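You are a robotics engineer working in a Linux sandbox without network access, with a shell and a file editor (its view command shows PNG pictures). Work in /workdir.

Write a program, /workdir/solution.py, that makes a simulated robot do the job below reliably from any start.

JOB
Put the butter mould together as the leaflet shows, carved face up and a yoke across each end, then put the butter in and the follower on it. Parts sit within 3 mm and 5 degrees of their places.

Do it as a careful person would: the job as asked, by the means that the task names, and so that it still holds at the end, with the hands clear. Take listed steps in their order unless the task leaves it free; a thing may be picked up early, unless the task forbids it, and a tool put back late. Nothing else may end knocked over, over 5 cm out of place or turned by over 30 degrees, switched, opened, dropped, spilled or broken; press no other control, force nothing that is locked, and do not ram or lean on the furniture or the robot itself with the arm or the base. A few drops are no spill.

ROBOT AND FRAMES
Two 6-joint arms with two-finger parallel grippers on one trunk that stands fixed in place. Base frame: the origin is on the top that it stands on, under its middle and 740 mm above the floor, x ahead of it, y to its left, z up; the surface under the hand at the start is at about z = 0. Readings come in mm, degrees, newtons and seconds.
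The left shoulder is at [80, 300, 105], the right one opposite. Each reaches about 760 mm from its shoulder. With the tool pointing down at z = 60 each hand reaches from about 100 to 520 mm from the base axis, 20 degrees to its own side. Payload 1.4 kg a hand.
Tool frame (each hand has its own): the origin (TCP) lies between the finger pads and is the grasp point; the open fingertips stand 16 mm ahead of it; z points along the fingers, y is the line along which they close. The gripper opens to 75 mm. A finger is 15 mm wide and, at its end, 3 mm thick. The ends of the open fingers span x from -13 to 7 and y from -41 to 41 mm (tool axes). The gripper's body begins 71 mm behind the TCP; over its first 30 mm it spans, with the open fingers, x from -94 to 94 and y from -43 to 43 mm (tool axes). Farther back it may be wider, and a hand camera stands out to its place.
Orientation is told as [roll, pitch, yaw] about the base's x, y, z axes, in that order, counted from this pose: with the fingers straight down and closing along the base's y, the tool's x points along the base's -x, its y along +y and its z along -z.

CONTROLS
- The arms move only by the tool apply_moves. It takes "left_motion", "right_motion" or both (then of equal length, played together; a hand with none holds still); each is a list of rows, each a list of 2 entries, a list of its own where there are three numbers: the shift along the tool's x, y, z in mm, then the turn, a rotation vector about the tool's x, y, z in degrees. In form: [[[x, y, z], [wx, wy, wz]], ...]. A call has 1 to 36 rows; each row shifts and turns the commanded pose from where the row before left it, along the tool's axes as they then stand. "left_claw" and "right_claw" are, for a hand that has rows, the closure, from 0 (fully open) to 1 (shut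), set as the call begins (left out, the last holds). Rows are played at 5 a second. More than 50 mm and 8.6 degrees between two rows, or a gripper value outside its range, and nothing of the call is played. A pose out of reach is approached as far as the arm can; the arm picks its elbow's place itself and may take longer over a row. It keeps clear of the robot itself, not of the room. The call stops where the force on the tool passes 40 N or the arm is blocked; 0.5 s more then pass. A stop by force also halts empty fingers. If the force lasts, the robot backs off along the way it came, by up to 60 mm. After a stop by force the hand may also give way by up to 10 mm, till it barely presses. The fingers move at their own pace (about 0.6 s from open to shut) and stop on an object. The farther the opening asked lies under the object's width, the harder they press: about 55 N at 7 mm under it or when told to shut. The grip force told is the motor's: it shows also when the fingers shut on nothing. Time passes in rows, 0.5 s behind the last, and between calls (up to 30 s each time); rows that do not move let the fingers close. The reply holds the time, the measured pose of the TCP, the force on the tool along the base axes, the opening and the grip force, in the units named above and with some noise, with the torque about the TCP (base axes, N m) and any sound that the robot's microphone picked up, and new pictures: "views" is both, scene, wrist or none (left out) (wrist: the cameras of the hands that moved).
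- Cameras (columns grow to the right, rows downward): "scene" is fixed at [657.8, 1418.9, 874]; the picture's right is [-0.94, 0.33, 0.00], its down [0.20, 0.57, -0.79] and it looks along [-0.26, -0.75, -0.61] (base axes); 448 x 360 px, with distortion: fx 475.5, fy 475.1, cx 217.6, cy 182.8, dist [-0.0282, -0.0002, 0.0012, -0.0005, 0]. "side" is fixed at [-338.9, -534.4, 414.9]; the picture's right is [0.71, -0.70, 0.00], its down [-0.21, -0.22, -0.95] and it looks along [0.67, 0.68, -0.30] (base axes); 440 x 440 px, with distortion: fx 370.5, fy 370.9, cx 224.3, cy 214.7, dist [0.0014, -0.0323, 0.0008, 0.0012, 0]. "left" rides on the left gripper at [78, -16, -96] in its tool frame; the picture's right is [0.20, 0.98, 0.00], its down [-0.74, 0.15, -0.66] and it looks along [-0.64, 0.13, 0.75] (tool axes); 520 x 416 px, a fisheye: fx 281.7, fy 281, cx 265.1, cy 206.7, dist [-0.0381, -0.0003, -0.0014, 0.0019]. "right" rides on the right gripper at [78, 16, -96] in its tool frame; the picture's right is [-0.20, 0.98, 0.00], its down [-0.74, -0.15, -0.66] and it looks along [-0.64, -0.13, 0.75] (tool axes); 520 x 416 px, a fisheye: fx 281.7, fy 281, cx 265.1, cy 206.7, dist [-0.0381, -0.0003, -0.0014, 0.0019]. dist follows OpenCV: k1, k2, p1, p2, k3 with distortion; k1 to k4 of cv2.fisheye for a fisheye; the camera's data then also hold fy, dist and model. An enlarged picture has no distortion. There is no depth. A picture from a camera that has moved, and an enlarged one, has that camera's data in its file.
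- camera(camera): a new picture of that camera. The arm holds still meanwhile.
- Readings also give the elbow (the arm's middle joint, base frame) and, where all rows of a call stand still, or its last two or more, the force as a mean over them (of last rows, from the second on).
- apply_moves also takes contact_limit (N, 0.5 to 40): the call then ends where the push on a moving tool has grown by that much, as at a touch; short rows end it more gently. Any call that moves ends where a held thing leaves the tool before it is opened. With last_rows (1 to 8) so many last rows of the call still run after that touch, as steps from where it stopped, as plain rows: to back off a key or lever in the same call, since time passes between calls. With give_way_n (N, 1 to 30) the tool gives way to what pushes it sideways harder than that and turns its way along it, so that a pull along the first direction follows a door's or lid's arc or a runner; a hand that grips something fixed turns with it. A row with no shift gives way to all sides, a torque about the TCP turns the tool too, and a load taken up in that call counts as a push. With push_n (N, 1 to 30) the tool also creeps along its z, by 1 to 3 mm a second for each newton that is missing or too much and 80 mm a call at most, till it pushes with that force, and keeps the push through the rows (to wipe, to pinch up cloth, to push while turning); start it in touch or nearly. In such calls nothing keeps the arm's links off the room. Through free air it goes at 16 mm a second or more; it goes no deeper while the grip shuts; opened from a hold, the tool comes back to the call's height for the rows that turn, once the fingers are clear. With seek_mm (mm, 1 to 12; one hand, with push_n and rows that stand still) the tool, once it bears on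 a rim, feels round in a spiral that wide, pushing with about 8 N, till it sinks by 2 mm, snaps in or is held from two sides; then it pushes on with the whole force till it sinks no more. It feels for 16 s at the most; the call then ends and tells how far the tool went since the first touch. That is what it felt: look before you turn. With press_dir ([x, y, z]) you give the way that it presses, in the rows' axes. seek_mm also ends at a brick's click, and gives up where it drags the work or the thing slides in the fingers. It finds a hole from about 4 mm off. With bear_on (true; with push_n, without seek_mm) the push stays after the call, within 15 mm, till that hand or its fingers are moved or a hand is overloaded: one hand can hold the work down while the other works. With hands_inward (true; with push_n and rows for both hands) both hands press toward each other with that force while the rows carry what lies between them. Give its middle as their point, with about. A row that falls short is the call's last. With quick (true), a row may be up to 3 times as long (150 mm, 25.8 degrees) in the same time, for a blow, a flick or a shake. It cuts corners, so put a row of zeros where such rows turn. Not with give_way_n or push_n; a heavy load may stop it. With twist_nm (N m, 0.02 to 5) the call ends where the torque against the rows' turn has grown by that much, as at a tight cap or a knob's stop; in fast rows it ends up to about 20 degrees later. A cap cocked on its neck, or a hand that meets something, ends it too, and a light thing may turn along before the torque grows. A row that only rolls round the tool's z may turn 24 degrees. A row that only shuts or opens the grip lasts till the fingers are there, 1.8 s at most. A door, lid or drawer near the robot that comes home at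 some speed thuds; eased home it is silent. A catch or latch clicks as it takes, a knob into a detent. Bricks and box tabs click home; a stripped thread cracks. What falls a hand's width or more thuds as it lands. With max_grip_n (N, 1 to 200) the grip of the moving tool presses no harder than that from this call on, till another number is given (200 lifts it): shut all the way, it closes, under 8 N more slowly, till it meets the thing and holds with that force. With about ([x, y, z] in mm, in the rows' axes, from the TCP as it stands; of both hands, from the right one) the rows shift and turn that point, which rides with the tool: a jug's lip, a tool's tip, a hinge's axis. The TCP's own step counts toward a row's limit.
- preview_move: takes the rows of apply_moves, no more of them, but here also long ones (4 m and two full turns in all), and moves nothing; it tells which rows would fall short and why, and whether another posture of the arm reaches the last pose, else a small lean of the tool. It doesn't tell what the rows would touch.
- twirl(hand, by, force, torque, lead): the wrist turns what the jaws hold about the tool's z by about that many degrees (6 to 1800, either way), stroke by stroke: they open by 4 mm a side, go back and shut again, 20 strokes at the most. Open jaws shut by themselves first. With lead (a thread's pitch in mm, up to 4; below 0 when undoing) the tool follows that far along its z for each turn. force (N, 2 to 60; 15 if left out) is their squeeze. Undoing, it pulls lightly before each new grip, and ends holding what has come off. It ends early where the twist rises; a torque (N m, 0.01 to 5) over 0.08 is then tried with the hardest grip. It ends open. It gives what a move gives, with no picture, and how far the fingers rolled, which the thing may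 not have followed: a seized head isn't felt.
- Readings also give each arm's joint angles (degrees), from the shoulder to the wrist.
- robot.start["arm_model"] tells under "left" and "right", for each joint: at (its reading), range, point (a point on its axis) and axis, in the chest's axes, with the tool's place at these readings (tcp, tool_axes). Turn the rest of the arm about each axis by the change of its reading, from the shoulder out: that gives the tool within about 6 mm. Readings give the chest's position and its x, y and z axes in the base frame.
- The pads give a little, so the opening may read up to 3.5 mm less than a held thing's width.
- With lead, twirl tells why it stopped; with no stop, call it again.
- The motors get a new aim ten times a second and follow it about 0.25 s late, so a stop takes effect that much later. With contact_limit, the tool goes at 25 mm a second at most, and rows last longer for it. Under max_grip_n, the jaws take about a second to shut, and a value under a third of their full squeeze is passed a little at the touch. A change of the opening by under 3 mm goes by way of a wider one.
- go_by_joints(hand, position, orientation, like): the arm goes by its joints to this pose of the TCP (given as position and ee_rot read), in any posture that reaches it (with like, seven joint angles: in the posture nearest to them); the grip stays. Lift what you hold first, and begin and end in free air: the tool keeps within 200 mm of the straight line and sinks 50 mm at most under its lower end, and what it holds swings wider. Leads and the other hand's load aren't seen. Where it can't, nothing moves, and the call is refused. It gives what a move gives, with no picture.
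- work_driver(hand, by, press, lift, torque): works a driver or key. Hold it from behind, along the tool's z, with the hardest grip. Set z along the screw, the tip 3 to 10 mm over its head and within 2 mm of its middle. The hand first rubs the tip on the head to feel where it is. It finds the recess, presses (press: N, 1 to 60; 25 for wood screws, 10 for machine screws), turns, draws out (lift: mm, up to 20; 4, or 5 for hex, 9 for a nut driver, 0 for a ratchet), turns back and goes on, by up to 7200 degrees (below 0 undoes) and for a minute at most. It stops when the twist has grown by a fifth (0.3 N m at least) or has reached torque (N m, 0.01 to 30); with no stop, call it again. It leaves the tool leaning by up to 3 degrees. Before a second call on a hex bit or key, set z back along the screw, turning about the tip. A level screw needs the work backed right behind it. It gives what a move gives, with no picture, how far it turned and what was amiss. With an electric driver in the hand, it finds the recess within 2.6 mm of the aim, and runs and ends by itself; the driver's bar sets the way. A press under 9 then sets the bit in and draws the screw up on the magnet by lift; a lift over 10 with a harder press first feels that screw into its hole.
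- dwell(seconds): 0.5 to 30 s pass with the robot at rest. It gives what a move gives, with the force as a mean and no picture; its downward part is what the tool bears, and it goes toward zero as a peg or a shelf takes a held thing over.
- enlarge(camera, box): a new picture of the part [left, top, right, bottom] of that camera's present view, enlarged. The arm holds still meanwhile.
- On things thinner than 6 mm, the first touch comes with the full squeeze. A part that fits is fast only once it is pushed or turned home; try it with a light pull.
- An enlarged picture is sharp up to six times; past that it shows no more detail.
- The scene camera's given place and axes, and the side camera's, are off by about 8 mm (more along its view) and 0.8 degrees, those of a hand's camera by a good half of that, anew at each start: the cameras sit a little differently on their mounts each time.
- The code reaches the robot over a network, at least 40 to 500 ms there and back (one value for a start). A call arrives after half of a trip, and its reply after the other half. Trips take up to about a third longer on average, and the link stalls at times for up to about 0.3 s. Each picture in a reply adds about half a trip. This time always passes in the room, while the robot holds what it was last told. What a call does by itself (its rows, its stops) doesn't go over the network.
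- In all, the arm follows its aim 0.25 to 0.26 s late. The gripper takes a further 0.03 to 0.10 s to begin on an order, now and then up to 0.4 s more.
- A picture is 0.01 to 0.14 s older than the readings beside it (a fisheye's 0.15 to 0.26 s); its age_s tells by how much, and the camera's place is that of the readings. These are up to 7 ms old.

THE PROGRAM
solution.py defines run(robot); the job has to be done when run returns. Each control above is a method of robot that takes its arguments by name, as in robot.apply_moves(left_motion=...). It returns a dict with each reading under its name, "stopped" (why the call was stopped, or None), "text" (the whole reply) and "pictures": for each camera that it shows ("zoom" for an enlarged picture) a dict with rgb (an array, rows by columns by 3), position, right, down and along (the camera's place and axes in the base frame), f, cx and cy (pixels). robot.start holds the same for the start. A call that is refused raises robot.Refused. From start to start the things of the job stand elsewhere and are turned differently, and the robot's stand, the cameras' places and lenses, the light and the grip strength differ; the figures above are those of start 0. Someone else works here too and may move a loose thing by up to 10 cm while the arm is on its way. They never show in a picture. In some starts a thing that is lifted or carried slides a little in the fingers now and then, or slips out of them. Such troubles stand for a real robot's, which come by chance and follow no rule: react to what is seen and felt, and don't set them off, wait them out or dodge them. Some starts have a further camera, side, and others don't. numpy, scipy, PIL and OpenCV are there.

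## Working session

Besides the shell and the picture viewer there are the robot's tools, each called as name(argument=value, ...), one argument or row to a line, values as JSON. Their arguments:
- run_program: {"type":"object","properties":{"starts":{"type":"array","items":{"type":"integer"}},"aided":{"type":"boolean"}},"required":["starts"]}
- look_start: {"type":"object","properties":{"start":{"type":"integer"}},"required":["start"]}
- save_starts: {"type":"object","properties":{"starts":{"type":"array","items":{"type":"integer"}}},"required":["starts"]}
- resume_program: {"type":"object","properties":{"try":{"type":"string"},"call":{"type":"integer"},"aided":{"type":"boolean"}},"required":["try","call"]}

Start 0 reads:
t: 0.0
left_position: [399.3, 296.4, 131.1]
left_ee_rot: [-0.5, -0.4, 0.4]
left_contact_force: [0.0, 0.3, 0.5]
left_ft_torque: [0.01, 0.01, 0.03]
left_grip_width: 74.9
left_grip_force: 0.0
left_joint angles: [0.3, 24.8, 0.0, 72.8, 81.9, 89.5, 0.7]
left_elbow: [191.0, 299.0, 345.0]
right_position: [399.7, -296.6, 131.0]
right_ee_rot: [0.5, -0.5, -0.5]
right_contact_force: [-1.0, 0.0, 0.1]
right_ft_torque: [-0.01, -0.02, 0.01]
right_grip_width: 74.9
right_grip_force: 0.1
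right_joint angles: [0.2, 24.8, 0.0, 72.9, 81.9, 89.5, 0.7]
right_elbow: [191.0, -300.0, 344.9]
chest position: [0.1, -0.1, 105.1]
chest axes: [[1.0, 0.0, 0.0], [0.0, 1.0, 0.0], [0.0, 0.0, 1.0]]
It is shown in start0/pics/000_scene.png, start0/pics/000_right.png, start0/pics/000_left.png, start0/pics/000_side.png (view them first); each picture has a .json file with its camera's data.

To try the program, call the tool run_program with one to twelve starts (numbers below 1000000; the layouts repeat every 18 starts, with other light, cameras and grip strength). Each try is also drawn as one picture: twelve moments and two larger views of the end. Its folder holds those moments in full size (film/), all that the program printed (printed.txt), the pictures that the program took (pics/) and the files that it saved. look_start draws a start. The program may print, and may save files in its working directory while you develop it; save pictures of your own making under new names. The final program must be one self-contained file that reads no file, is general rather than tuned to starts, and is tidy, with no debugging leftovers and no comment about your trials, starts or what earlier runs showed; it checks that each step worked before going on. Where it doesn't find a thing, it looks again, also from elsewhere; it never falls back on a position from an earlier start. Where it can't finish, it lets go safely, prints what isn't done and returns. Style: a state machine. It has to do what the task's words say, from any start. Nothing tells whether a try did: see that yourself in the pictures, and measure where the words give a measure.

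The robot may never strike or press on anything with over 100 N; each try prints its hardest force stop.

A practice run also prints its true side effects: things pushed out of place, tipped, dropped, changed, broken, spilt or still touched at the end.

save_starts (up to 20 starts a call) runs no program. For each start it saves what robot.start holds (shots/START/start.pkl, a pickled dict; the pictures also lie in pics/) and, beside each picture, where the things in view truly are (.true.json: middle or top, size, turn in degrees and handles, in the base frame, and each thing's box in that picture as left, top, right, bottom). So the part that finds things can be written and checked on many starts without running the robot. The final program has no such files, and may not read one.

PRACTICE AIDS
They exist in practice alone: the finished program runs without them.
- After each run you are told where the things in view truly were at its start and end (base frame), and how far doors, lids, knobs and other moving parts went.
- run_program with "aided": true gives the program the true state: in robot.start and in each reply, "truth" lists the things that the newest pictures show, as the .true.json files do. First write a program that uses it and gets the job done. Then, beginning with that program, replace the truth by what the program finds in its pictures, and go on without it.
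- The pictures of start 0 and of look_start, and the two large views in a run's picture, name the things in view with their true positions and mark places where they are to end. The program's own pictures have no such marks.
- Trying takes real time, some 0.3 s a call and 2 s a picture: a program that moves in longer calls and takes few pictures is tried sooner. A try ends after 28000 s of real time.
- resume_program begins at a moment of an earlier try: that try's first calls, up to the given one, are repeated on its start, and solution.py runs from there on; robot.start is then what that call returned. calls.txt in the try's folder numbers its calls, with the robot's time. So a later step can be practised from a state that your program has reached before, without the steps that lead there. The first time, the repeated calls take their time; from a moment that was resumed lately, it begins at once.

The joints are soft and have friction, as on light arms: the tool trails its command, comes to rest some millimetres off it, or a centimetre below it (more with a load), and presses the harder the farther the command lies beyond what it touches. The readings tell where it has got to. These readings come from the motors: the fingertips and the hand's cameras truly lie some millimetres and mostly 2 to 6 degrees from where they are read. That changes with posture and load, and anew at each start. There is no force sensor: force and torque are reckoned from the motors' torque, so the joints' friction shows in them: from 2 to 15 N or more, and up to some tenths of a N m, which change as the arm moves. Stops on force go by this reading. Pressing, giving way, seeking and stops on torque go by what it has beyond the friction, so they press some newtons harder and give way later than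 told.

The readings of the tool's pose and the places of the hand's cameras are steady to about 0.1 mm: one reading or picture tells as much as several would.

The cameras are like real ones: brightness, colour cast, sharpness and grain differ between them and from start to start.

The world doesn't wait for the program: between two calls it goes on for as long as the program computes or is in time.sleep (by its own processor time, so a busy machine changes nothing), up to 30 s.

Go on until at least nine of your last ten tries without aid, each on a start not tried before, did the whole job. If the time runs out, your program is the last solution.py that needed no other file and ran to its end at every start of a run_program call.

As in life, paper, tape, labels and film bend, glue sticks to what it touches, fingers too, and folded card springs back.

```bash
cd /workdir; ls -laR . | head -50; cat start0/pics/*.json; nproc; free -g; python3 -c "import cv2, numpy, scipy, sys; print(cv2.__version__, numpy.__version__, scipy.__version__, sys.version)"
```

```text
.:
total 16
drwxr-xr-x  4 agent agent 4096 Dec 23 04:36 .
drwxr-xr-x 22 root  root  4096 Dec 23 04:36 ..
drwxr-xr-x  2 agent agent 4096 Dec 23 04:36 pics
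drwxr-xr-x  3 agent agent 4096 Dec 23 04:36 start0

./pics:
total 8
drwxr-xr-x 2 agent agent 4096 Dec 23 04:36 .
drwxr-xr-x 4 agent agent 4096 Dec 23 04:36 ..

./start0:
total 12
drwxr-xr-x 3 agent agent 4096 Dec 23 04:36 .
drwxr-xr-x 4 agent agent 4096 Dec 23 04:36 ..
drwxr-xr-x 2 agent agent 4096 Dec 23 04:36 pics

./start0/pics:
total 1088
drwxr-xr-x 2 agent agent   4096 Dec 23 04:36 .
drwxr-xr-x 3 agent agent   4096 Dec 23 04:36 ..
-rw-r--r-- 1 agent agent    273 Jan  1  1970 000_left.json
-rw-r--r-- 1 agent agent 294324 Jan  1  1970 000_left.png
-rw-r--r-- 1 agent agent    275 Jan  1  1970 000_right.json
-rw-r--r-- 1 agent agent 256584 Jan  1  1970 000_right.png
-rw-r--r-- 1 agent agent    275 Jan  1  1970 000_scene.json
-rw-r--r-- 1 agent agent 240270 Jan  1  1970 000_scene.png
-rw-r--r-- 1 agent agent    274 Jan  1  1970 000_side.json
-rw-r--r-- 1 agent agent 292002 Jan  1  1970 000_side.png
{"position": [320.1, 281.0, 227.6], "right": [-0.2114, 0.9773, -0.011], "down": [0.7325, 0.1659, 0.6603], "along": [0.6472, 0.1315, -0.7509], "f": 281.7, "cx": 265.1, "cy": 206.7, "fy": 281.0, "dist": [-0.0381, -0.0003, -0.0014, 0.0019], "model": "fisheye", "age_s": 0.234}{"position": [321.1, -280.9, 226.0], "right": [0.2102, 0.9776, 0.0099], "down": [0.7324, -0.1642, 0.6607], "along": [0.6476, -0.1316, -0.7506], "f": 281.7, "cx": 265.1, "cy": 206.7, "fy": 281.0, "dist": [-0.0381, -0.0003, -0.0014, 0.0019], "model": "fisheye", "age_s": 0.158}{"position": [657.8, 1418.9, 874.0], "right": [-0.9448, 0.3275, 0.0], "down": [0.199, 0.5742, -0.7942], "along": [-0.2601, -0.7504, -0.6077], "f": 475.5, "cx": 217.6, "cy": 182.8, "fy": 475.1, "dist": [-0.0282, -0.0002, 0.0012, -0.0005, 0], "model": "radial", "age_s": 0.122}{"position": [-338.9, -534.4, 414.9], "right": [0.7126, -0.7015, 0.0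], "down": [-0.2127, -0.216, -0.9529], "along": [0.6685, 0.6791, -0.3032], "f": 370.5, "cx": 224.3, "cy": 214.7, "fy": 370.9, "dist": [0.0014, -0.0323, 0.0008, 0.0012, 0], "model": "radial", "age_s": 0.101}2
               total        used        free      shared  buff/cache   available
Mem:               3           0           3           0           0           3
Swap:              0           0           0
4.12.0 2.3.5 1.16.1 3.13.15 (main, Aug  5 2026, 12:25:43) [GCC 15.3.0]
```

View /workdir/start0/pics/000_scene.png

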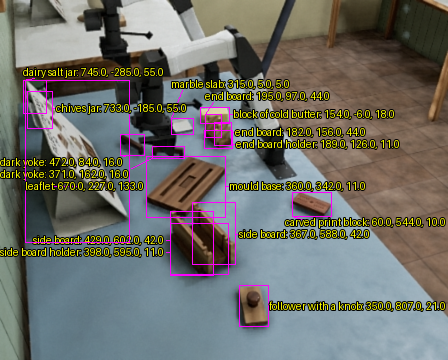

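View /workdir/start0/pics/000_right.png

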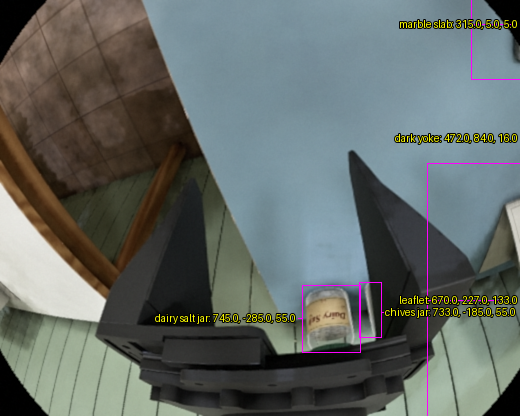

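View /workdir/start0/pics/000_left.png

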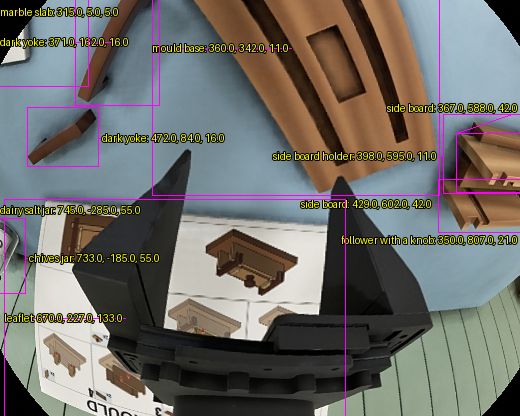

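View /workdir/start0/pics/000_side.png

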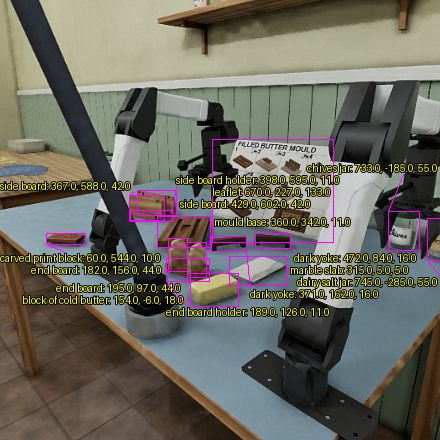

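save_starts(
  starts=[0,1,2,3,4,5,6,7,8,9,10,11,12,13,14,15,16,17],
)

```text
shots/0: start.pkl, pics/000_scene.true.json, pics/000_right.true.json, pics/000_left.true.json, pics/000_side.true.json
shots/1: start.pkl, pics/000_scene.true.json, pics/000_right.true.json, pics/000_left.true.json, pics/000_side.true.json
shots/2: start.pkl, pics/000_scene.true.json, pics/000_right.true.json, pics/000_left.true.json, pics/000_side.true.json
shots/3: start.pkl, pics/000_scene.true.json, pics/000_right.true.json, pics/000_left.true.json, pics/000_side.true.json
shots/4: start.pkl, pics/000_scene.true.json, pics/000_right.true.json, pics/000_left.true.json, pics/000_side.true.json
shots/5: start.pkl, pics/000_scene.true.json, pics/000_right.true.json, pics/000_left.true.json, pics/000_side.true.json
shots/6: start.pkl, pics/000_scene.true.json, pics/000_right.true.json, pics/000_left.true.json, pics/000_side.true.json
shots/7: start.pkl, pics/000_scene.true.json, pics/000_right.true.json, pics/000_left.true.json, pics/000_side.true.json
shots/8: start.pkl, pics/000_scene.true.json, pics/000_right.true.json, pics/000_left.true.json, pics/000_side.true.json
shots/9: start.pkl, pics/000_scene.true.json, pics/000_right.true.json, pics/000_left.true.json, pics/000_side.true.json
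shots/10: start.pkl, pics/000_scene.true.json, pics/000_right.true.json, pics/000_left.true.json, pics/000_side.true.json
shots/11: start.pkl, pics/000_scene.true.json, pics/000_right.true.json, pics/000_left.true.json, pics/000_side.true.json
shots/12: start.pkl, pics/000_scene.true.json, pics/000_right.true.json, pics/000_left.true.json, pics/000_side.true.json
shots/13: start.pkl, pics/000_scene.true.json, pics/000_right.true.json, pics/000_left.true.json, pics/000_side.true.json
shots/14: start.pkl, pics/000_scene.true.json, pics/000_right.true.json, pics/000_left.true.json, pics/000_side.true.json
shots/15: start.pkl, pics/000_scene.true.json, pics/000_right.true.json, pics/000_left.true.json, pics/000_side.true.json
shots/16: start.pkl, pics/000_scene.true.json, pics/000_right.true.json, pics/000_left.true.json, pics/000_side.true.json
shots/17: start.pkl, pics/000_scene.true.json, pics/000_right.true.json, pics/000_left.true.json, pics/000_side.true.json
```

```bash
cd /workdir; ls -R shots/0; cat shots/0/pics/000_scene.true.json; echo; python3 -c "
import pickle
s=pickle.load(open('shots/0/start.pkl','rb'))
for k,v in s.items():
    if k=='pictures':
        for c,p in v.items(): print(c,{kk:(vv.shape if kk=='rgb' else vv) for kk,vv in p.items()})
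    else: print(k,':',v)
"
```

```text
shots/0:
pics
start.pkl

shots/0/pics:
000_left.json
000_left.png
000_left.true.json
000_right.json
000_right.png
000_right.true.json
000_scene.json
000_scene.png
000_scene.true.json
000_side.json
000_side.png
000_side.true.json
{"time_s": 0.0, "things": [{"name": "mould base", "centre": [360.0, 342.0, 11.0], "size": [230.0, 130.0, 22.0], "yaw": 41.0, "tilt": 0, "foot_top_z": [0.0, 22.0], "box": [146, 156, 225, 217]}, {"name": "carved print block", "centre": [60.0, 544.0, 10.0], "size": [98.0, 49.0, 19.0], "yaw": -54.0, "tilt": 0, "foot_top_z": [0.0, 19.0], "box": [292, 192, 331, 216]}, {"name": "side board", "centre": [429.0, 602.0, 42.0], "size": [180.0, 12.0, 67.0], "yaw": -77.0, "tilt": 0, "foot_top_z": [8.0, 75.0], "box": [170, 211, 213, 275]}, {"name": "end board", "centre": [195.0, 97.0, 44.0], "size": [10.0, 59.0, 72.0], "yaw": -78.0, "tilt": 0, "foot_top_z": [8.0, 80.0], "box": [205, 114, 221, 137]}, {"name": "dark yoke", "centre": [472.0, 84.0, 16.0], "size": [14.0, 102.0, 32.0], "yaw": 28.0, "tilt": 0, "foot_top_z": [0.0, 32.0], "box": [120, 134, 144, 155]}, {"name": "side board", "centre": [367.0, 588.0, 42.0], "size": [180.0, 12.0, 67.0], "yaw": 103.0, "tilt": 0, "foot_top_z": [8.0, 75.0], "box": [192, 202, 235, 264]}, {"name": "end board", "centre": [182.0, 156.0, 44.0], "size": [10.0, 59.0, 72.0], "yaw": -78.0, "tilt": 0, "foot_top_z": [8.0, 80.0], "box": [214, 122, 231, 145]}, {"name": "dark yoke", "centre": [371.0, 162.0, 16.0], "size": [14.0, 102.0, 32.0], "yaw": 62.0, "tilt": 0, "foot_top_z": [0.0, 32.0], "box": [152, 146, 184, 158]}, {"name": "block of cold butter", "centre": [154.0, -6.0, 18.0], "size": [96.0, 47.0, 36.0], "yaw": -11.0, "tilt": 0, "foot_top_z": [0.0, 36.0], "box": [200, 107, 229, 123]}, {"name":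 "follower with a knob", "centre": [350.0, 807.0, 21.0], "size": [98.0, 49.0, 42.0], "yaw": 77.0, "tilt": 0, "foot_top_z": [0.0, 42.0], "box": [239, 285, 268, 326]}, {"name": "leaflet", "centre": [670.0, 227.0, 133.0], "size": [420.0, 193.0, 265.0], "yaw": -84.0, "tilt": 0, "foot_top_z": [0.0, 265.0], "box": [25, 80, 129, 242]}, {"name": "end board holder", "centre": [189.0, 126.0, 11.0], "size": [100.0, 50.0, 22.0], "yaw": -78.0, "tilt": 0, "foot_top_z": [0.0, 22.0], "box": [204, 130, 232, 148]}, {"name": "side board holder", "centre": [398.0, 595.0, 11.0], "size": [140.0, 104.0, 22.0], "yaw": -77.0, "tilt": 0, "foot_top_z": [0.0, 22.0], "box": [170, 223, 228, 274]}, {"name": "marble slab", "centre": [315.0, 5.0, 5.0], "size": [80.0, 130.0, 10.0], "yaw": -90.0, "tilt": 0, "foot_top_z": [0.0, 10.0], "box": [171, 118, 193, 134]}, {"name": "dairy salt jar", "centre": [745.0, -285.0, 55.0], "size": [72.0, 72.0, 110.0], "yaw": -82.0, "tilt": 0, "foot_top_z": [0.0, 110.0], "box": [23, 80, 46, 113]}, {"name": "chives jar", "centre": [733.0, -185.0, 55.0], "size": [72.0, 72.0, 110.0], "yaw": -102.0, "tilt": 0, "foot_top_z": [0.0, 110.0], "box": [27, 91, 52, 128]}]}
stopped : None
text : t: 0.0
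left_position: [399.3, 296.4, 131.1]
left_ee_rot: [-0.5, -0.4, 0.4]
left_contact_force: [0.0, 0.3, 0.5]
left_ft_torque: [0.01, 0.01, 0.03]
left_grip_width: 74.9
left_grip_force: 0.0
left_joint angles: [0.3, 24.8, 0.0, 72.8, 81.9, 89.5, 0.7]
left_elbow: [191.0, 299.0, 345.0]
right_position: [399.7, -296.6, 131.0]
right_ee_rot: [0.5, -0.5, -0.5]
right_contact_force: [-1.0, 0.0, 0.1]
right_ft_torque: [-0.01, -0.02, 0.01]
right_grip_width: 74.9
right_grip_force: 0.1
right_joint angles: [0.2, 24.8, 0.0, 72.9, 81.9, 89.5, 0.7]
right_elbow: [191.0, -300.0, 344.9]
chest position: [0.1, -0.1, 105.1]
chest axes: [[1.0, 0.0, 0.0], [0.0, 1.0, 0.0], [0.0, 0.0, 1.0]]
t : 0.0
left_position : [399.3, 296.4, 131.1]
left_ee_rot : [-0.5, -0.4, 0.4]
left_contact_force : [0.0, 0.3, 0.5]
left_ft_torque : [0.01, 0.01, 0.03]
left_grip_width : 74.9
left_grip_force : 0.0
left_joint angles : [0.3, 24.8, 0.0, 72.8, 81.9, 89.5, 0.7]
left_elbow : [191.0, 299.0, 345.0]
right_position : [399.7, -296.6, 131.0]
right_ee_rot : [0.5, -0.5, -0.5]
right_contact_force : [-1.0, 0.0, 0.1]
right_ft_torque : [-0.01, -0.02, 0.01]
right_grip_width : 74.9
right_grip_force : 0.1
right_joint angles : [0.2, 24.8, 0.0, 72.9, 81.9, 89.5, 0.7]
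right_elbow : [191.0, -300.0, 344.9]
chest position : [0.1, -0.1, 105.1]
chest axes : [[1.0, 0.0, 0.0], [0.0, 1.0, 0.0], [0.0, 0.0, 1.0]]
scene {'position': array([ 657.8, 1418.9,  874. ]), 'right': array([-0.9448,  0.3275,  0.    ]), 'down': array([ 0.199 ,  0.5742, -0.7942]), 'along': array([-0.2601, -0.7504, -0.6077]), 'f': 475.5, 'cx': 217.6, 'cy': 182.8, 'fy': 475.1, 'dist': array([-0.0282, -0.0002,  0.0012, -0.0005,  0.    ]), 'model': 'radial', 'age_s': 0.122, 'rgb': (360, 448, 3)}
right {'position': array([ 321.1, -280.9,  226. ]), 'right': array([0.2102, 0.9776, 0.0099]), 'down': array([ 0.7324, -0.1642,  0.6607]), 'along': array([ 0.6476, -0.1316, -0.7506]), 'f': 281.7, 'cx': 265.1, 'cy': 206.7, 'fy': 281.0, 'dist': array([-0.0381, -0.0003, -0.0014,  0.0019]), 'model': 'fisheye', 'age_s': 0.158, 'rgb': (416, 520, 3)}
left {'position': array([320.1, 281. , 227.6]), 'right': array([-0.2114,  0.9773, -0.011 ]), 'down': array([0.7325, 0.1659, 0.6603]), 'along': array([ 0.6472,  0.1315, -0.7509]), 'f': 281.7, 'cx': 265.1, 'cy': 206.7, 'fy': 281.0, 'dist': array([-0.0381, -0.0003, -0.0014,  0.0019]), 'model': 'fisheye', 'age_s': 0.234, 'rgb': (416, 520, 3)}
side {'position': array([-338.9, -534.4,  414.9]), 'right': array([ 0.7126, -0.7015,  0.    ]), 'down': array([-0.2127, -0.216 , -0.9529]), 'along': array([ 0.6685,  0.6791, -0.3032]), 'f': 370.5, 'cx': 224.3, 'cy': 214.7, 'fy': 370.9, 'dist': array([ 0.0014, -0.0323,  0.0008,  0.0012,  0.    ]), 'model': 'radial', 'age_s': 0.101, 'rgb': (440, 440, 3)}
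arm_model : {'left': {'at': [0.28, 24.81, 0.0, 72.8, 81.94, 89.48, 0.68], 'range': [[-148.0, 173.0], [-88.0, 118.0], [0.0, 0.0], [2.0, 175.0], [-88.0, 88.0], [2.0, 178.0], [-118.0, 118.0]], 'point': [[60.0, 300.0, -40.9], [80.0, 299.9, 0.0], [80.0, 299.9, 0.0], [190.8, 299.3, 239.7], [441.5, 298.1, 266.7], [481.6, 297.9, 193.0], [442.4, 297.8, 157.4]], 'axis': [[0.0, 0.0, -1.0], [0.0049, 1.0, 0.0], [0.0, 0.0, 0.0], [0.0049, 1.0, 0.0], [0.0049, 1.0, 0.0], [1.0, -0.0049, 0.0079], [-0.0078, 0.0091, 0.9999]], 'slides': [False, False, False, False, False, False, False], 'tcp': [399.4, 296.3, 26.1], 'tool_axes': [[-0.9999, -0.0071, -0.0078], [-0.007, 0.9999, -0.0091], [0.0078, -0.0091, -0.9999]]}, 'right': {'at': [0.19, 24.8, 0.0, 72.86, 81.86, 89.48, 0.71], 'range': [[-148.0, 173.0], [-88.0, 118.0], [0.0, 0.0], [2.0, 175.0], [-88.0, 88.0], [2.0, 178.0], [-118.0, 118.0]], 'point': [[60.0, -300.0, -40.9], [80.0, -299.9, 0.0], [80.0, -299.9, 0.0], [190.7, -299.5, 239.7], [441.5, -298.7, 266.5], [481.7, -298.6, 192.8], [442.4, -298.4, 157.2]], 'axis': [[0.0, 0.0, 1.0], [-0.0033, 1.0, 0.0], [0.0, 0.0, 0.0], [-0.0033, 1.0, 0.0], [-0.0033, 1.0, 0.0], [-1.0, -0.0033, -0.0083], [0.0083, 0.0091, -0.9999]], 'slides': [False, False, False, False, False, False, False], 'tcp': [399.5, -296.8, 25.9], 'tool_axes': [[-0.9999, 0.0091, -0.0082], [0.009, 0.9999, 0.0092], [0.0083, 0.0091, -0.9999]]}}
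```

```bash
cd /workdir; mkdir -p dev; cat > dev/layouts.py <<'E'
import json,glob,pickle,numpy as np
for s in range(18):
    th={}
    for f in glob.glob(f'shots/{s}/pics/*.true.json'):
        for t in json.load(open(f))['things']:
            th[(t['name'],tuple(t['centre']))]=t
    st=pickle.load(open(f'shots/{s}/start.pkl','rb'))
    print('== start',s, list(st['pictures']), 'scene',st['pictures']['scene']['position'], st['pictures']['scene']['rgb'].shape, 'L',st['left_position'],'R',st['right_position'],'chest',st['chest position'])
    for k in sorted(th):
        t=th[k]; print('   ',t['name'].ljust(24),t['centre'],t['size'],t['yaw'],t['tilt'], {k:v for k,v in t.items() if k not in('name','centre','size','yaw','tilt','box','foot_top_z')} or '')
E
python3 dev/layouts.py | head -150
```

```text
== start 0 ['scene', 'right', 'left', 'side'] scene [ 657.8 1418.9  874. ] (360, 448, 3) L [399.3, 296.4, 131.1] R [399.7, -296.6, 131.0] chest [0.1, -0.1, 105.1]
    block of cold butter     [154.0, -6.0, 18.0] [96.0, 47.0, 36.0] -11.0 0 
    carved print block       [60.0, 544.0, 10.0] [98.0, 49.0, 19.0] -54.0 0 
    chives jar               [733.0, -185.0, 55.0] [72.0, 72.0, 110.0] -102.0 0 
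    dairy salt jar           [745.0, -285.0, 55.0] [72.0, 72.0, 110.0] -82.0 0 
    dark yoke                [371.0, 162.0, 16.0] [14.0, 102.0, 32.0] 62.0 0 
    dark yoke                [472.0, 84.0, 16.0] [14.0, 102.0, 32.0] 28.0 0 
    end board                [182.0, 156.0, 44.0] [10.0, 59.0, 72.0] -78.0 0 
    end board                [195.0, 97.0, 44.0] [10.0, 59.0, 72.0] -78.0 0 
    end board holder         [189.0, 126.0, 11.0] [100.0, 50.0, 22.0] -78.0 0 
    follower with a knob     [350.0, 807.0, 21.0] [98.0, 49.0, 42.0] 77.0 0 
    leaflet                  [670.0, 227.0, 133.0] [420.0, 193.0, 265.0] -84.0 0 
    marble slab              [315.0, 5.0, 5.0] [80.0, 130.0, 10.0] -90.0 0 
    mould base               [360.0, 342.0, 11.0] [230.0, 130.0, 22.0] 41.0 0 
    side board               [367.0, 588.0, 42.0] [180.0, 12.0, 67.0] 103.0 0 
    side board               [429.0, 602.0, 42.0] [180.0, 12.0, 67.0] -77.0 0 
    side board holder        [398.0, 595.0, 11.0] [140.0, 104.0, 22.0] -77.0 0 
== start 1 ['scene', 'right', 'left', 'side'] scene [ 718.2 -292.1  886.7] (360, 448, 3) L [399.7, 296.4, 130.7] R [399.7, -296.8, 130.9] chest [0.0, 0.2, 105.0]
    block of cold butter     [143.0, -172.0, 18.0] [96.0, 47.0, 36.0] 20.0 0 
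    carved print block       [250.0, 466.0, 10.0] [98.0, 49.0, 19.0] 16.0 0 
    chives jar               [733.0, -385.0, 55.0] [72.0, 72.0, 110.0] -102.0 0 
    dairy salt jar           [745.0, -485.0, 55.0] [72.0, 72.0, 110.0] -82.0 0 
    dark yoke                [422.0, -204.0, 16.0] [14.0, 102.0, 32.0] -157.0 0 
    dark yoke                [445.0, -62.0, 16.0] [14.0, 102.0, 32.0] 105.0 0 
    end board                [291.0, -55.0, 44.0] [10.0, 59.0, 72.0] -130.0 0 
    end board                [329.0, -9.0, 44.0] [10.0, 59.0, 72.0] -130.0 0 
    end board holder         [310.0, -32.0, 11.0] [100.0, 50.0, 22.0] -130.0 0 
    follower with a knob     [187.0, 242.0, 21.0] [98.0, 49.0, 42.0] 6.0 0 
    leaflet                  [688.0, 138.0, 133.0] [420.0, 193.0, 265.0] -86.0 0 
    marble slab              [315.0, -195.0, 5.0] [80.0, 130.0, 10.0] -90.0 0 
    mould base               [401.0, 169.0, 11.0] [230.0, 130.0, 22.0] -40.0 0 
    side board               [427.0, 402.0, 42.0] [180.0, 12.0, 67.0] 112.0 0 
    side board               [486.0, 426.0, 42.0] [180.0, 12.0, 67.0] -68.0 0 
    side board holder        [456.0, 414.0, 11.0] [140.0, 104.0, 22.0] -68.0 0 
== start 2 ['scene', 'right', 'left', 'side'] scene [ -69.8 -282.3  888.1] (360, 448, 3) L [399.4, 296.5, 117.9] R [399.6, -296.9, 130.6] chest [-0.0, -0.1, 105.0]
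    block of cold butter     [452.0, -158.0, 18.0] [96.0, 47.0, 36.0] 10.0 0 
    carved print block       [178.0, 243.0, 10.0] [98.0, 49.0, 19.0] -14.0 0 
    dark yoke                [354.0, -155.0, 16.0] [14.0, 102.0, 32.0] 6.0 0 
    dark yoke                [451.0, 133.0, 16.0] [14.0, 102.0, 32.0] 178.0 0 
    end board                [232.0, -195.0, 44.0] [10.0, 59.0, 72.0] -102.0 0 
    end board                [244.0, -136.0, 44.0] [10.0, 59.0, 72.0] -102.0 0 
    end board holder         [238.0, -166.0, 11.0] [100.0, 50.0, 22.0] -102.0 0 
    follower with a knob     [396.0, 496.0, 21.0] [98.0, 49.0, 42.0] 11.0 0 
    leaflet                  [658.0, 10.0, 133.0] [420.0, 193.0, 265.0] -87.0 0 
    marble slab              [315.0, -295.0, 5.0] [80.0, 130.0, 10.0] -90.0 0 
    mould base               [318.0, 41.0, 11.0] [230.0, 130.0, 22.0] 107.0 0 
    side board               [381.0, 284.0, 42.0] [180.0, 12.0, 67.0] 115.0 0 
    side board               [439.0, 311.0, 42.0] [180.0, 12.0, 67.0] -65.0 0 
    side board holder        [410.0, 297.0, 11.0] [140.0, 104.0, 22.0] -65.0 0 
== start 3 ['scene', 'right', 'left', 'side'] scene [-249.9 -372.9  813.4] (360, 448, 3) L [157.2, 536.8, 133.3] R [399.2, -297.2, 130.7] chest [-0.1, 0.1, 105.1]
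    block of cold butter     [393.0, -49.0, 23.0] [96.0, 47.0, 36.0] 91.0 7 
    carved print block       [418.0, 327.0, 10.0] [98.0, 49.0, 19.0] -31.0 0 
    chives jar               [733.0, -185.0, 55.0] [72.0, 72.0, 110.0] -102.0 0 
    dairy salt jar           [745.0, -285.0, 55.0] [72.0, 72.0, 110.0] -82.0 0 
    dark yoke                [180.0, 221.0, 16.0] [14.0, 102.0, 32.0] 165.0 0 
    dark yoke                [403.0, 400.0, 16.0] [14.0, 102.0, 32.0] 93.0 0 
    end board                [359.0, 238.0, 44.0] [10.0, 59.0, 72.0] -72.0 0 
    end board                [378.0, 181.0, 44.0] [10.0, 59.0, 72.0] -72.0 0 
    end board holder         [369.0, 209.0, 11.0] [100.0, 50.0, 22.0] -72.0 0 
    follower with a knob     [450.0, 753.0, 21.0] [98.0, 49.0, 42.0] -42.0 0 
    marble slab              [414.0, 34.0, 5.0] [80.0, 130.0, 10.0] -86.0 0 
    mould base               [181.0, 517.0, 11.0] [230.0, 130.0, 22.0] 71.0 0 
    side board               [352.0, 545.0, 42.0] [180.0, 12.0, 67.0] 110.0 0 
    side board               [412.0, 567.0, 42.0] [180.0, 12.0, 67.0] -70.0 0 
    side board holder        [382.0, 556.0, 11.0] [140.0, 104.0, 22.0] -70.0 0 
== start 4 ['scene', 'right', 'left', 'side'] scene [  91.  -629.4 1212.3] (360, 448, 3) L [399.9, 297.1, 114.9] R [399.5, -297.2, 130.6] chest [0.2, -0.2, 105.1]
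    block of cold butter     [198.0, -92.0, 28.0] [96.0, 47.0, 36.0] -124.0 0 
    carved print block       [279.0, 751.0, 10.0] [98.0, 49.0, 19.0] -35.0 0 
    chives jar               [683.0, -235.0, 55.0] [72.0, 72.0, 110.0] -102.0 0 
    dairy salt jar           [695.0, -335.0, 55.0] [72.0, 72.0, 110.0] -82.0 0 
    dark yoke                [379.0, 23.0, 16.0] [14.0, 102.0, 32.0] 45.0 0 
    dark yoke                [453.0, 212.0, 16.0] [14.0, 102.0, 32.0] -82.0 0 
    end board                [266.0, 98.0, 44.0] [10.0, 59.0, 72.0] -75.0 0 
    end board                [281.0, 40.0, 44.0] [10.0, 59.0, 72.0] -75.0 0 
    end board holder         [273.0, 69.0, 11.0] [100.0, 50.0, 22.0] -75.0 0 
    follower with a knob     [30.0, 452.0, 21.0] [98.0, 49.0, 42.0] -137.0 0 
    leaflet                  [630.0, 263.0, 133.0] [420.0, 193.0, 265.0] -87.0 0 
    marble slab              [179.0, -52.0, 5.0] [80.0, 130.0, 10.0] -94.0 0 
    mould base               [250.0, 319.0, 11.0] [230.0, 130.0, 22.0] 119.0 0 
    side board               [377.0, 567.0, 42.0] [180.0, 12.0, 67.0] 76.0 0 
    side board               [439.0, 551.0, 42.0] [180.0, 12.0, 67.0] -104.0 0 
    side board holder        [408.0, 559.0, 11.0] [140.0, 104.0, 22.0] -104.0 0 
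== start 5 ['scene', 'right', 'left', 'side'] scene [-99.9 315.5 881.5] (360, 448, 3) L [399.2, 296.4, 130.0] R [399.5, -297.0, 130.7] chest [0.1, 0.0, 105.0]
    block of cold butter     [146.0, -493.0, 28.0] [96.0, 47.0, 36.0] 105.0 0 
    carved print block       [221.0, 171.0, 10.0] [98.0, 49.0, 19.0] 37.0 0 
    dark yoke                [470.0, -105.0, 16.0] [14.0, 102.0, 32.0] -24.0 0 
    dark yoke                [521.0, -405.0, 16.0] [14.0, 102.0, 32.0] -50.0 0 
    end board                [163.0, -275.0, 44.0] [10.0, 59.0, 72.0] -123.0 0 
    end board                [195.0, -225.0, 44.0] [10.0, 59.0, 72.0] -123.0 0 
    end board holder         [179.0, -250.0, 11.0] [100.0, 50.0, 22.0] -123.0 0 
    follower with a knob     [158.0, -28.0, 21.0] [98.0, 49.0, 42.0] 145.0 0 
    leaflet                  [672.0, -37.0, 133.0] [420.0, 193.0, 265.0] -96.0 0 
    marble slab              [196.0, -524.0, 5.0] [80.0, 130.0, 10.0] -116.0 0 
    mould base               [339.0, -177.0, 11.0] [230.0, 130.0, 22.0] -92.0 0 
    side board               [343.0, 101.0, 42.0] [180.0, 12.0, 67.0] 95.0 0 
    side board               [406.0, 107.0, 42.0] [180.0, 12.0, 67.0] -85.0 0 
    side board holder        [375.0, 104.0, 11.0] [140.0, 104.0, 22.0] -85.0 0 
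== start 6 ['scene', 'right', 'left', 'side'] scene [ -82.7 -428.   820.4] (360, 448, 3) L [399.4, 296.8, 130.5] R [399.5, -296.7, 130.8] chest [0.1, 0.0, 105.0]
    block of cold butter     [158.0, -91.0, 18.0] [96.0, 47.0, 36.0] -169.0 0 
    carved print block       [300.0, 341.0, 10.0] [98.0, 49.0, 19.0] -122.0 0 
    chives jar               [733.0, -385.0, 55.0] [72.0, 72.0, 110.0] -102.0 0 
    dairy salt jar           [745.0, -485.0, 55.0] [72.0, 72.0, 110.0] -82.0 0 
    dark yoke                [426.0, -67.0, 16.0] [14.0, 102.0, 32.0] 90.0 0 
    dark yoke                [463.0, 151.0, 16.0] [14.0, 102.0, 32.0] -159.0 0 
    end board                [275.0, -93.0, 44.0] [10.0, 59.0, 72.0] -99.0 0 
    end board                [285.0, -33.0, 44.0] [10.0, 59.0, 72.0] -99.0 0 
    end board holder         [280.0, -63.0, 11.0] [100.0, 50.0, 22.0] -99.0 0 
    follower with a knob     [133.0, 478.0, 21.0] [98.0, 49.0, 42.0] -80.0 0 
    leaflet                  [650.0, 106.0, 133.0] [420.0, 193.0, 265.0] -91.0 0 
    marble slab              [315.0, -195.0, 5.0] [80.0, 130.0, 10.0] -90.0 0 
    mould base               [263.0, 137.0, 11.0] [230.0, 130.0, 22.0] 75.0 0 
    side board               [430.0, 408.0, 42.0] [180.0, 12.0, 67.0] 78.0 0 
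    side board               [492.0, 395.0, 42.0] [180.0, 12.0, 67.0] -102.0 0 
    side board holder        [461.0, 401.0, 11.0] [140.0, 104.0, 22.0] -102.0 0 
== start 7 ['scene', 'right', 'left', 'side'] scene [-189.6 -349.1  764.9] (360, 448, 3) L [399.8, 296.4, 126.8] R [397.0, -297.4, 131.9] chest [0.1, 0.1, 105.1]
    block of cold butter     [268.0, -186.0, 27.0] [96.0, 47.0, 36.0] -66.0 11 
    carved print block       [266.0, 432.0, 10.0] [98.0, 49.0, 19.0] 140.0 0 
    chives jar               [733.0, -385.0, 55.0] [72.0, 72.0, 110.0] -102.0 0 
    dairy salt jar           [745.0, -485.0, 55.0] [72.0, 72.0, 110.0] -82.0 0 
    dark yoke                [459.0, 147.0, 16.0] [14.0, 102.0, 32.0] 5.0 0 
    dark yoke                [462.0, -8.0, 16.0] [14.0, 102.0, 32.0] 22.0 0 
    end board                [357.0, -16.0, 44.0] [10.0, 59.0, 72.0] -70.0 0 
    end board                [378.0, -73.0, 44.0] [10.0, 59.0, 72.0] -70.0 0 
    end board holder         [367.0, -44.0, 11.0] [100.0, 50.0, 22.0] -70.0 0 
    follower with a knob     [83.0, 431.0, 21.0] [98.0, 49.0, 42.0] -180.0 0 
    leaflet                  [668.0, 106.0, 133.0] [420.0, 193.0, 265.0] -100.0 0 
    marble slab              [214.0, -232.0, 5.0] [80.0, 130.0, 10.0] -89.0 0 
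    mould base               [303.0, 178.0, 11.0] [230.0, 130.0, 22.0] 164.0 0 
    side board               [422.0, 428.0, 42.0] [180.0, 12.0, 67.0] 111.0 0 
    side board               [482.0, 452.0, 42.0] [180.0, 12.0, 67.0] -69.0 0 
    side board holder        [452.0, 440.0, 11.0] [140.0, 104.0, 22.0] -69.0 0 
== start 8 ['scene', 'right', 'left', 'side'] scene [-174.9  539.6  674.9] (360, 448, 3) L [399.6, 296.4, 130.4] R [400.0, -296.8, 130.6] chest [-0.1, 0.1, 105.1]
    block of cold butter     [379.0, -265.0, 18.0] [96.0, 47.0, 36.0] 84.0 0 
    carved print block       [156.0, 183.0, 10.0] [98.0, 49.0, 19.0] -179.0 0 
    chives jar               [683.0, -535.0, 55.0] [72.0, 72.0, 110.0] -102.0 0 
    dark yoke                [435.0, -28.0, 16.0] [14.0, 102.0, 32.0] 26.0 0 
    dark yoke                [446.0, -188.0, 16.0] [14.0, 102.0, 32.0] -16.0 0 
    end board                [243.0, -185.0, 44.0] [10.0, 59.0, 72.0] -77.0 0 
    end board                [257.0, -244.0, 44.0] [10.0, 59.0, 72.0] -77.0 0 
    end board holder         [250.0, -215.0, 11.0] [100.0, 50.0, 22.0] -77.0 0 
    follower with a knob     [463.0, 229.0, 21.0] [98.0, 49.0, 42.0] 12.0 0 
    leaflet                  [599.0, -36.0, 133.0] [420.0, 193.0, 265.0] -91.0 0 
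    marble slab              [265.0, -345.0, 5.0] [80.0, 130.0, 10.0] -90.0 0 
    mould base               [282.0, 4.0, 11.0] [230.0, 130.0, 22.0] -74.0 0 
    side board               [308.0, 260.0, 42.0] [180.0, 12.0, 67.0] 90.0 0 
    side board               [372.0, 260.0, 42.0] [180.0, 12.0, 67.0] -90.0 0 
    side board holder        [340.0, 260.0, 11.0] [140.0, 104.0, 22.0] -90.0 0 
== start 9 ['scene', 'right', 'left', 'side'] scene [ 10.6 365.8 921.2] (360, 448, 3) L [400.0, 296.8, 129.7] R [398.9, -296.8, 130.7] chest [0.1, 0.1, 105.0]
    block of cold butter     [238.0, -461.0, 24.0] [96.0, 47.0, 36.0] -123.0 7 
    carved print block       [119.0, -116.0, 10.0] [98.0, 49.0, 19.0] 85.0 0 Traceback (most recent call last):
  File "/workdir/dev/layouts.py", line 10, in <module>
    t=th[k]; print('   ',t['name'].ljust(24),t['centre'],t['size'],t['yaw'],t['tilt'], {k:v for k,v in t.items() if k not in('name','centre','size','yaw','tilt','box','foot_top_z')} or '')
             ~~~~~^^^^^^^^^^^^^^^^^^^^^^^^^^^^^^^^^^^^^^^^^^^^^^^^^^^^^^^^^^^^^^^^^^^^^^^^^^^^^^^^^^^^^^^^^^^^^^^^^^^^^^^^^^^^^^^^^^^^^^^^^^^^^^^^^^^^^^^^^^^^^^^^^^^^^^^^^^^^^^^^^^^^^^^^^^
BrokenPipeError: [Errno 32] Broken pipe
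```

```bash
cd /workdir; python3 -c "
from PIL import Image
import glob
ims=[Image.open(f'shots/{s}/pics/000_scene.png') for s in range(18)]
print([i.size for i in ims])
for k in range(2):
    W=Image.new('RGB',(3*560,3*450))
    for j in range(9):
        im=ims[k*9+j]; W.paste(im.resize((560,450),Image.LANCZOS),((j%3)*560,(j//3)*450))
    W.save(f'dev/scenes{k}.png')
"
```

```text
[(448, 360), (448, 360), (448, 360), (448, 360), (448, 360), (448, 360), (448, 360), (448, 360), (448, 360), (448, 360), (448, 360), (448, 360), (448, 360), (448, 360), (448, 360), (448, 360), (448, 360), (448, 360)]
```

```bash
cd /workdir; python3 dev/layouts.py | tail -n +149 | grep -v jar
```

```text
    block of cold butter     [238.0, -461.0, 24.0] [96.0, 47.0, 36.0] -123.0 7 
    carved print block       [119.0, -116.0, 10.0] [98.0, 49.0, 19.0] 85.0 0 
    dark yoke                [334.0, -233.0, 16.0] [14.0, 102.0, 32.0] -90.0 0 
    dark yoke                [403.0, -303.0, 16.0] [14.0, 102.0, 32.0] 64.0 0 
    end board                [237.0, -277.0, 44.0] [10.0, 59.0, 72.0] -90.0 0 
    end board                [237.0, -217.0, 44.0] [10.0, 59.0, 72.0] -90.0 0 
    end board holder         [237.0, -247.0, 11.0] [100.0, 50.0, 22.0] -90.0 0 
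    follower with a knob     [53.0, 120.0, 21.0] [98.0, 49.0, 42.0] -83.0 0 
    leaflet                  [622.0, 73.0, 133.0] [420.0, 193.0, 265.0] -83.0 0 
    marble slab              [201.0, -396.0, 5.0] [80.0, 130.0, 10.0] -77.0 0 
    mould base               [341.0, -61.0, 11.0] [230.0, 130.0, 22.0] 149.0 0 
    side board               [386.0, 226.0, 42.0] [180.0, 12.0, 67.0] 100.0 0 
    side board               [449.0, 237.0, 42.0] [180.0, 12.0, 67.0] -80.0 0 
    side board holder        [418.0, 231.0, 11.0] [140.0, 104.0, 22.0] -80.0 0 
== start 10 ['scene', 'right', 'left', 'side'] scene [-334.2 -456.6 1132.2] (360, 448, 3) L [399.7, 296.5, 130.3] R [399.1, -296.7, 130.9] chest [-0.1, -0.1, 105.0]
    block of cold butter     [208.0, -254.0, 18.0] [96.0, 47.0, 36.0] 117.0 0 
    carved print block       [263.0, 332.0, 10.0] [98.0, 49.0, 19.0] -9.0 0 
    dark yoke                [448.0, 5.0, 16.0] [14.0, 102.0, 32.0] 95.0 0 
    dark yoke                [478.0, -125.0, 16.0] [14.0, 102.0, 32.0] 48.0 0 
    end board                [259.0, -27.0, 44.0] [10.0, 59.0, 72.0] -84.0 0 
    end board                [265.0, -87.0, 44.0] [10.0, 59.0, 72.0] -84.0 0 
    end board holder         [262.0, -57.0, 11.0] [100.0, 50.0, 22.0] -84.0 0 
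    follower with a knob     [328.0, 608.0, 21.0] [98.0, 49.0, 42.0] 154.0 0 
    leaflet                  [655.0, 80.0, 133.0] [420.0, 193.0, 265.0] -90.0 0 
    marble slab              [315.0, -195.0, 5.0] [80.0, 130.0, 10.0] -90.0 0 
    mould base               [298.0, 138.0, 11.0] [230.0, 130.0, 22.0] -90.0 0 
    side board               [383.0, 363.0, 42.0] [180.0, 12.0, 67.0] 84.0 0 
    side board               [447.0, 356.0, 42.0] [180.0, 12.0, 67.0] -96.0 0 
    side board holder        [415.0, 360.0, 11.0] [140.0, 104.0, 22.0] -96.0 0 
== start 11 ['scene', 'right', 'left', 'side'] scene [-662.5 1011.3 1023.2] (360, 448, 3) L [400.0, 296.2, 130.2] R [399.7, -297.1, 130.6] chest [0.0, -0.1, 104.9]
    block of cold butter     [136.0, -465.0, 25.0] [96.0, 47.0, 36.0] -152.0 9 
    carved print block       [467.0, -105.0, 10.0] [98.0, 49.0, 19.0] -78.0 0 
    dark yoke                [268.0, -277.0, 16.0] [14.0, 102.0, 32.0] -170.0 0 
    dark yoke                [399.0, -385.0, 16.0] [14.0, 102.0, 32.0] 148.0 0 
    end board                [332.0, -221.0, 44.0] [10.0, 59.0, 72.0] -118.0 0 
    end board                [360.0, -169.0, 44.0] [10.0, 59.0, 72.0] -118.0 0 
    end board holder         [346.0, -195.0, 11.0] [100.0, 50.0, 22.0] -118.0 0 
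    follower with a knob     [507.0, 255.0, 21.0] [98.0, 49.0, 42.0] -69.0 0 
    leaflet                  [682.0, -151.0, 133.0] [420.0, 193.0, 265.0] -86.0 0 
    marble slab              [214.0, -406.0, 5.0] [80.0, 130.0, 10.0] -81.0 0 
    mould base               [167.0, 42.0, 11.0] [230.0, 130.0, 22.0] -73.0 0 
    side board               [324.0, 174.0, 42.0] [180.0, 12.0, 67.0] 105.0 0 
    side board               [386.0, 190.0, 42.0] [180.0, 12.0, 67.0] -75.0 0 
    side board holder        [355.0, 182.0, 11.0] [140.0, 104.0, 22.0] -75.0 0 
== start 12 ['scene', 'right', 'left', 'side'] scene [ 664.1 -218.4  865.4] (360, 448, 3) L [399.4, 295.9, 130.6] R [399.5, -296.5, 130.8] chest [-0.0, 0.1, 105.0]
    block of cold butter     [349.0, -211.0, 18.0] [96.0, 47.0, 36.0] -97.0 0 
    carved print block       [274.0, 210.0, 10.0] [98.0, 49.0, 19.0] -106.0 0 
    dark yoke                [412.0, -206.0, 16.0] [14.0, 102.0, 32.0] -11.0 0 
    dark yoke                [453.0, -86.0, 16.0] [14.0, 102.0, 32.0] -162.0 0 
    end board                [200.0, -92.0, 44.0] [10.0, 59.0, 72.0] -82.0 0 
    end board                [209.0, -152.0, 44.0] [10.0, 59.0, 72.0] -82.0 0 
    end board holder         [204.0, -122.0, 11.0] [100.0, 50.0, 22.0] -82.0 0 
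    follower with a knob     [200.0, 371.0, 21.0] [98.0, 49.0, 42.0] -7.0 0 
    leaflet                  [670.0, 29.0, 133.0] [420.0, 193.0, 265.0] -87.0 0 
    marble slab              [315.0, -345.0, 5.0] [80.0, 130.0, 10.0] -90.0 0 
    mould base               [392.0, 58.0, 11.0] [230.0, 130.0, 22.0] -4.0 0 
    side board               [410.0, 262.0, 42.0] [180.0, 12.0, 67.0] 117.0 0 
    side board               [467.0, 291.0, 42.0] [180.0, 12.0, 67.0] -63.0 0 
    side board holder        [439.0, 276.0, 11.0] [140.0, 104.0, 22.0] -63.0 0 
== start 13 ['scene', 'right', 'left', 'side'] scene [ -501.7 -1086.6  1097.3] (360, 448, 3) L [399.4, 296.4, 132.5] R [399.2, -296.8, 130.8] chest [-0.0, -0.1, 105.2]
    block of cold butter     [452.0, -219.0, 18.0] [96.0, 47.0, 36.0] -70.0 0 
    carved print block       [70.0, 527.0, 10.0] [98.0, 49.0, 19.0] 78.0 0 
    dark yoke                [489.0, 61.0, 16.0] [14.0, 102.0, 32.0] -147.0 0 
    dark yoke                [499.0, -113.0, 16.0] [14.0, 102.0, 32.0] -59.0 0 
    end board                [238.0, -16.0, 44.0] [10.0, 59.0, 72.0] -82.0 0 
    end board                [246.0, -76.0, 44.0] [10.0, 59.0, 72.0] -82.0 0 
    end board holder         [242.0, -46.0, 11.0] [100.0, 50.0, 22.0] -82.0 0 
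    follower with a knob     [168.0, 410.0, 21.0] [98.0, 49.0, 42.0] -80.0 0 
    leaflet                  [671.0, 168.0, 133.0] [420.0, 193.0, 265.0] -87.0 0 
    marble slab              [315.0, -195.0, 5.0] [80.0, 130.0, 10.0] -90.0 0 
    mould base               [267.0, 140.0, 11.0] [230.0, 130.0, 22.0] -163.0 0 
    side board               [414.0, 437.0, 42.0] [180.0, 12.0, 67.0] 68.0 0 
    side board               [473.0, 413.0, 42.0] [180.0, 12.0, 67.0] -112.0 0 
    side board holder        [444.0, 425.0, 11.0] [140.0, 104.0, 22.0] -112.0 0 
== start 14 ['scene', 'right', 'left', 'side'] scene [-43.9 465.7 912.9] (360, 448, 3) L [399.7, 296.6, 130.5] R [399.5, -296.9, 130.7] chest [0.1, 0.2, 105.0]
    block of cold butter     [367.0, -374.0, 25.0] [96.0, 47.0, 36.0] -96.0 10 
    carved print block       [216.0, 217.0, 10.0] [98.0, 49.0, 19.0] 28.0 0 
    dark yoke                [395.0, -26.0, 16.0] [14.0, 102.0, 32.0] 3.0 0 
    dark yoke                [453.0, -139.0, 16.0] [14.0, 102.0, 32.0] 160.0 0 
    end board                [284.0, -135.0, 44.0] [10.0, 59.0, 72.0] -75.0 0 
    end board                [300.0, -193.0, 44.0] [10.0, 59.0, 72.0] -75.0 0 
    end board holder         [292.0, -164.0, 11.0] [100.0, 50.0, 22.0] -75.0 0 
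    follower with a knob     [233.0, 426.0, 21.0] [98.0, 49.0, 42.0] -161.0 0 
    leaflet                  [676.0, -24.0, 133.0] [420.0, 193.0, 265.0] -81.0 0 
    marble slab              [304.0, -315.0, 5.0] [80.0, 130.0, 10.0] -124.0 0 
    mould base               [302.0, 39.0, 11.0] [230.0, 130.0, 22.0] -89.0 0 
    side board               [321.0, 275.0, 42.0] [180.0, 12.0, 67.0] 82.0 0 
    side board               [384.0, 266.0, 42.0] [180.0, 12.0, 67.0] -98.0 0 
    side board holder        [353.0, 271.0, 11.0] [140.0, 104.0, 22.0] -98.0 0 
== start 15 ['scene', 'right', 'left', 'side'] scene [ -452.8 -1036.8  1208.4] (360, 448, 3) L [400.0, 296.1, 117.5] R [400.0, -296.4, 130.6] chest [-0.1, 0.1, 104.8]
    block of cold butter     [175.0, -388.0, 24.0] [96.0, 47.0, 36.0] 126.0 8 
    carved print block       [474.0, 70.0, 10.0] [98.0, 49.0, 19.0] -97.0 0 
    dark yoke                [219.0, -77.0, 16.0] [14.0, 102.0, 32.0] 7.0 0 
    dark yoke                [427.0, -229.0, 16.0] [14.0, 102.0, 32.0] 67.0 0 
    end board                [257.0, -261.0, 44.0] [10.0, 59.0, 72.0] -107.0 0 
    end board                [275.0, -203.0, 44.0] [10.0, 59.0, 72.0] -107.0 0 
    end board holder         [266.0, -232.0, 11.0] [100.0, 50.0, 22.0] -107.0 0 
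    follower with a knob     [141.0, 85.0, 21.0] [98.0, 49.0, 42.0] 89.0 0 
    leaflet                  [673.0, 8.0, 133.0] [420.0, 193.0, 265.0] -92.0 0 
    marble slab              [258.0, -433.0, 5.0] [80.0, 130.0, 10.0] -109.0 0 
    mould base               [342.0, -37.0, 11.0] [230.0, 130.0, 22.0] -92.0 0 
    side board               [339.0, 237.0, 42.0] [180.0, 12.0, 67.0] 93.0 0 
    side board               [403.0, 240.0, 42.0] [180.0, 12.0, 67.0] -87.0 0 
    side board holder        [371.0, 238.0, 11.0] [140.0, 104.0, 22.0] -87.0 0 
== start 16 ['scene', 'right', 'left', 'side'] scene [-474.1 -827.2 1367.7] (360, 448, 3) L [398.9, 296.4, 130.5] R [399.4, -297.4, 130.5] chest [0.0, -0.1, 105.0]
    block of cold butter     [396.0, -290.0, 25.0] [96.0, 47.0, 36.0] 136.0 12 
    carved print block       [149.0, 86.0, 10.0] [98.0, 49.0, 19.0] -124.0 0 
    dark yoke                [438.0, -2.0, 16.0] [14.0, 102.0, 32.0] -12.0 0 
    dark yoke                [461.0, 169.0, 16.0] [14.0, 102.0, 32.0] 98.0 0 
    end board                [197.0, -50.0, 44.0] [10.0, 59.0, 72.0] -82.0 0 
    end board                [206.0, -110.0, 44.0] [10.0, 59.0, 72.0] -82.0 0 
    end board holder         [202.0, -80.0, 11.0] [100.0, 50.0, 22.0] -82.0 0 
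    follower with a knob     [221.0, 459.0, 21.0] [98.0, 49.0, 42.0] 35.0 0 
    leaflet                  [673.0, 59.0, 133.0] [420.0, 193.0, 265.0] -99.0 0 
    marble slab              [439.0, -249.0, 5.0] [80.0, 130.0, 10.0] -116.0 0 
    mould base               [315.0, 50.0, 11.0] [230.0, 130.0, 22.0] -90.0 0 
    side board               [348.0, 293.0, 42.0] [180.0, 12.0, 67.0] 93.0 0 
    side board               [412.0, 297.0, 42.0] [180.0, 12.0, 67.0] -87.0 0 
    side board holder        [380.0, 295.0, 11.0] [140.0, 104.0, 22.0] -87.0 0 
== start 17 ['scene', 'right', 'left', 'side'] scene [ -149.1 -1020.6  1294.3] (360, 448, 3) L [205.9, 514.8, 127.6] R [399.3, -297.0, 130.9] chest [-0.1, -0.0, 105.0]
    block of cold butter     [147.0, -103.0, 18.0] [96.0, 47.0, 36.0] -75.0 0 
    carved print block       [165.0, 417.0, 10.0] [98.0, 49.0, 19.0] 153.0 0 
    dark yoke                [389.0, 40.0, 16.0] [14.0, 102.0, 32.0] 111.0 0 
    dark yoke                [463.0, -134.0, 16.0] [14.0, 102.0, 32.0] -8.0 0 
    end board                [237.0, 11.0, 44.0] [10.0, 59.0, 72.0] -64.0 0 
    end board                [263.0, -43.0, 44.0] [10.0, 59.0, 72.0] -64.0 0 
    end board holder         [250.0, -16.0, 11.0] [100.0, 50.0, 22.0] -64.0 0 
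    follower with a knob     [220.0, 556.0, 21.0] [98.0, 49.0, 42.0] 99.0 0 
    leaflet                  [647.0, 78.0, 133.0] [420.0, 193.0, 265.0] -79.0 0 
    marble slab              [315.0, -195.0, 5.0] [80.0, 130.0, 10.0] -90.0 0 
    mould base               [324.0, 180.0, 11.0] [230.0, 130.0, 22.0] -161.0 0 
    side board               [336.0, 425.0, 42.0] [180.0, 12.0, 67.0] 88.0 0 
    side board               [400.0, 423.0, 42.0] [180.0, 12.0, 67.0] -92.0 0 
    side board holder        [368.0, 424.0, 11.0] [140.0, 104.0, 22.0] -92.0 0 
```

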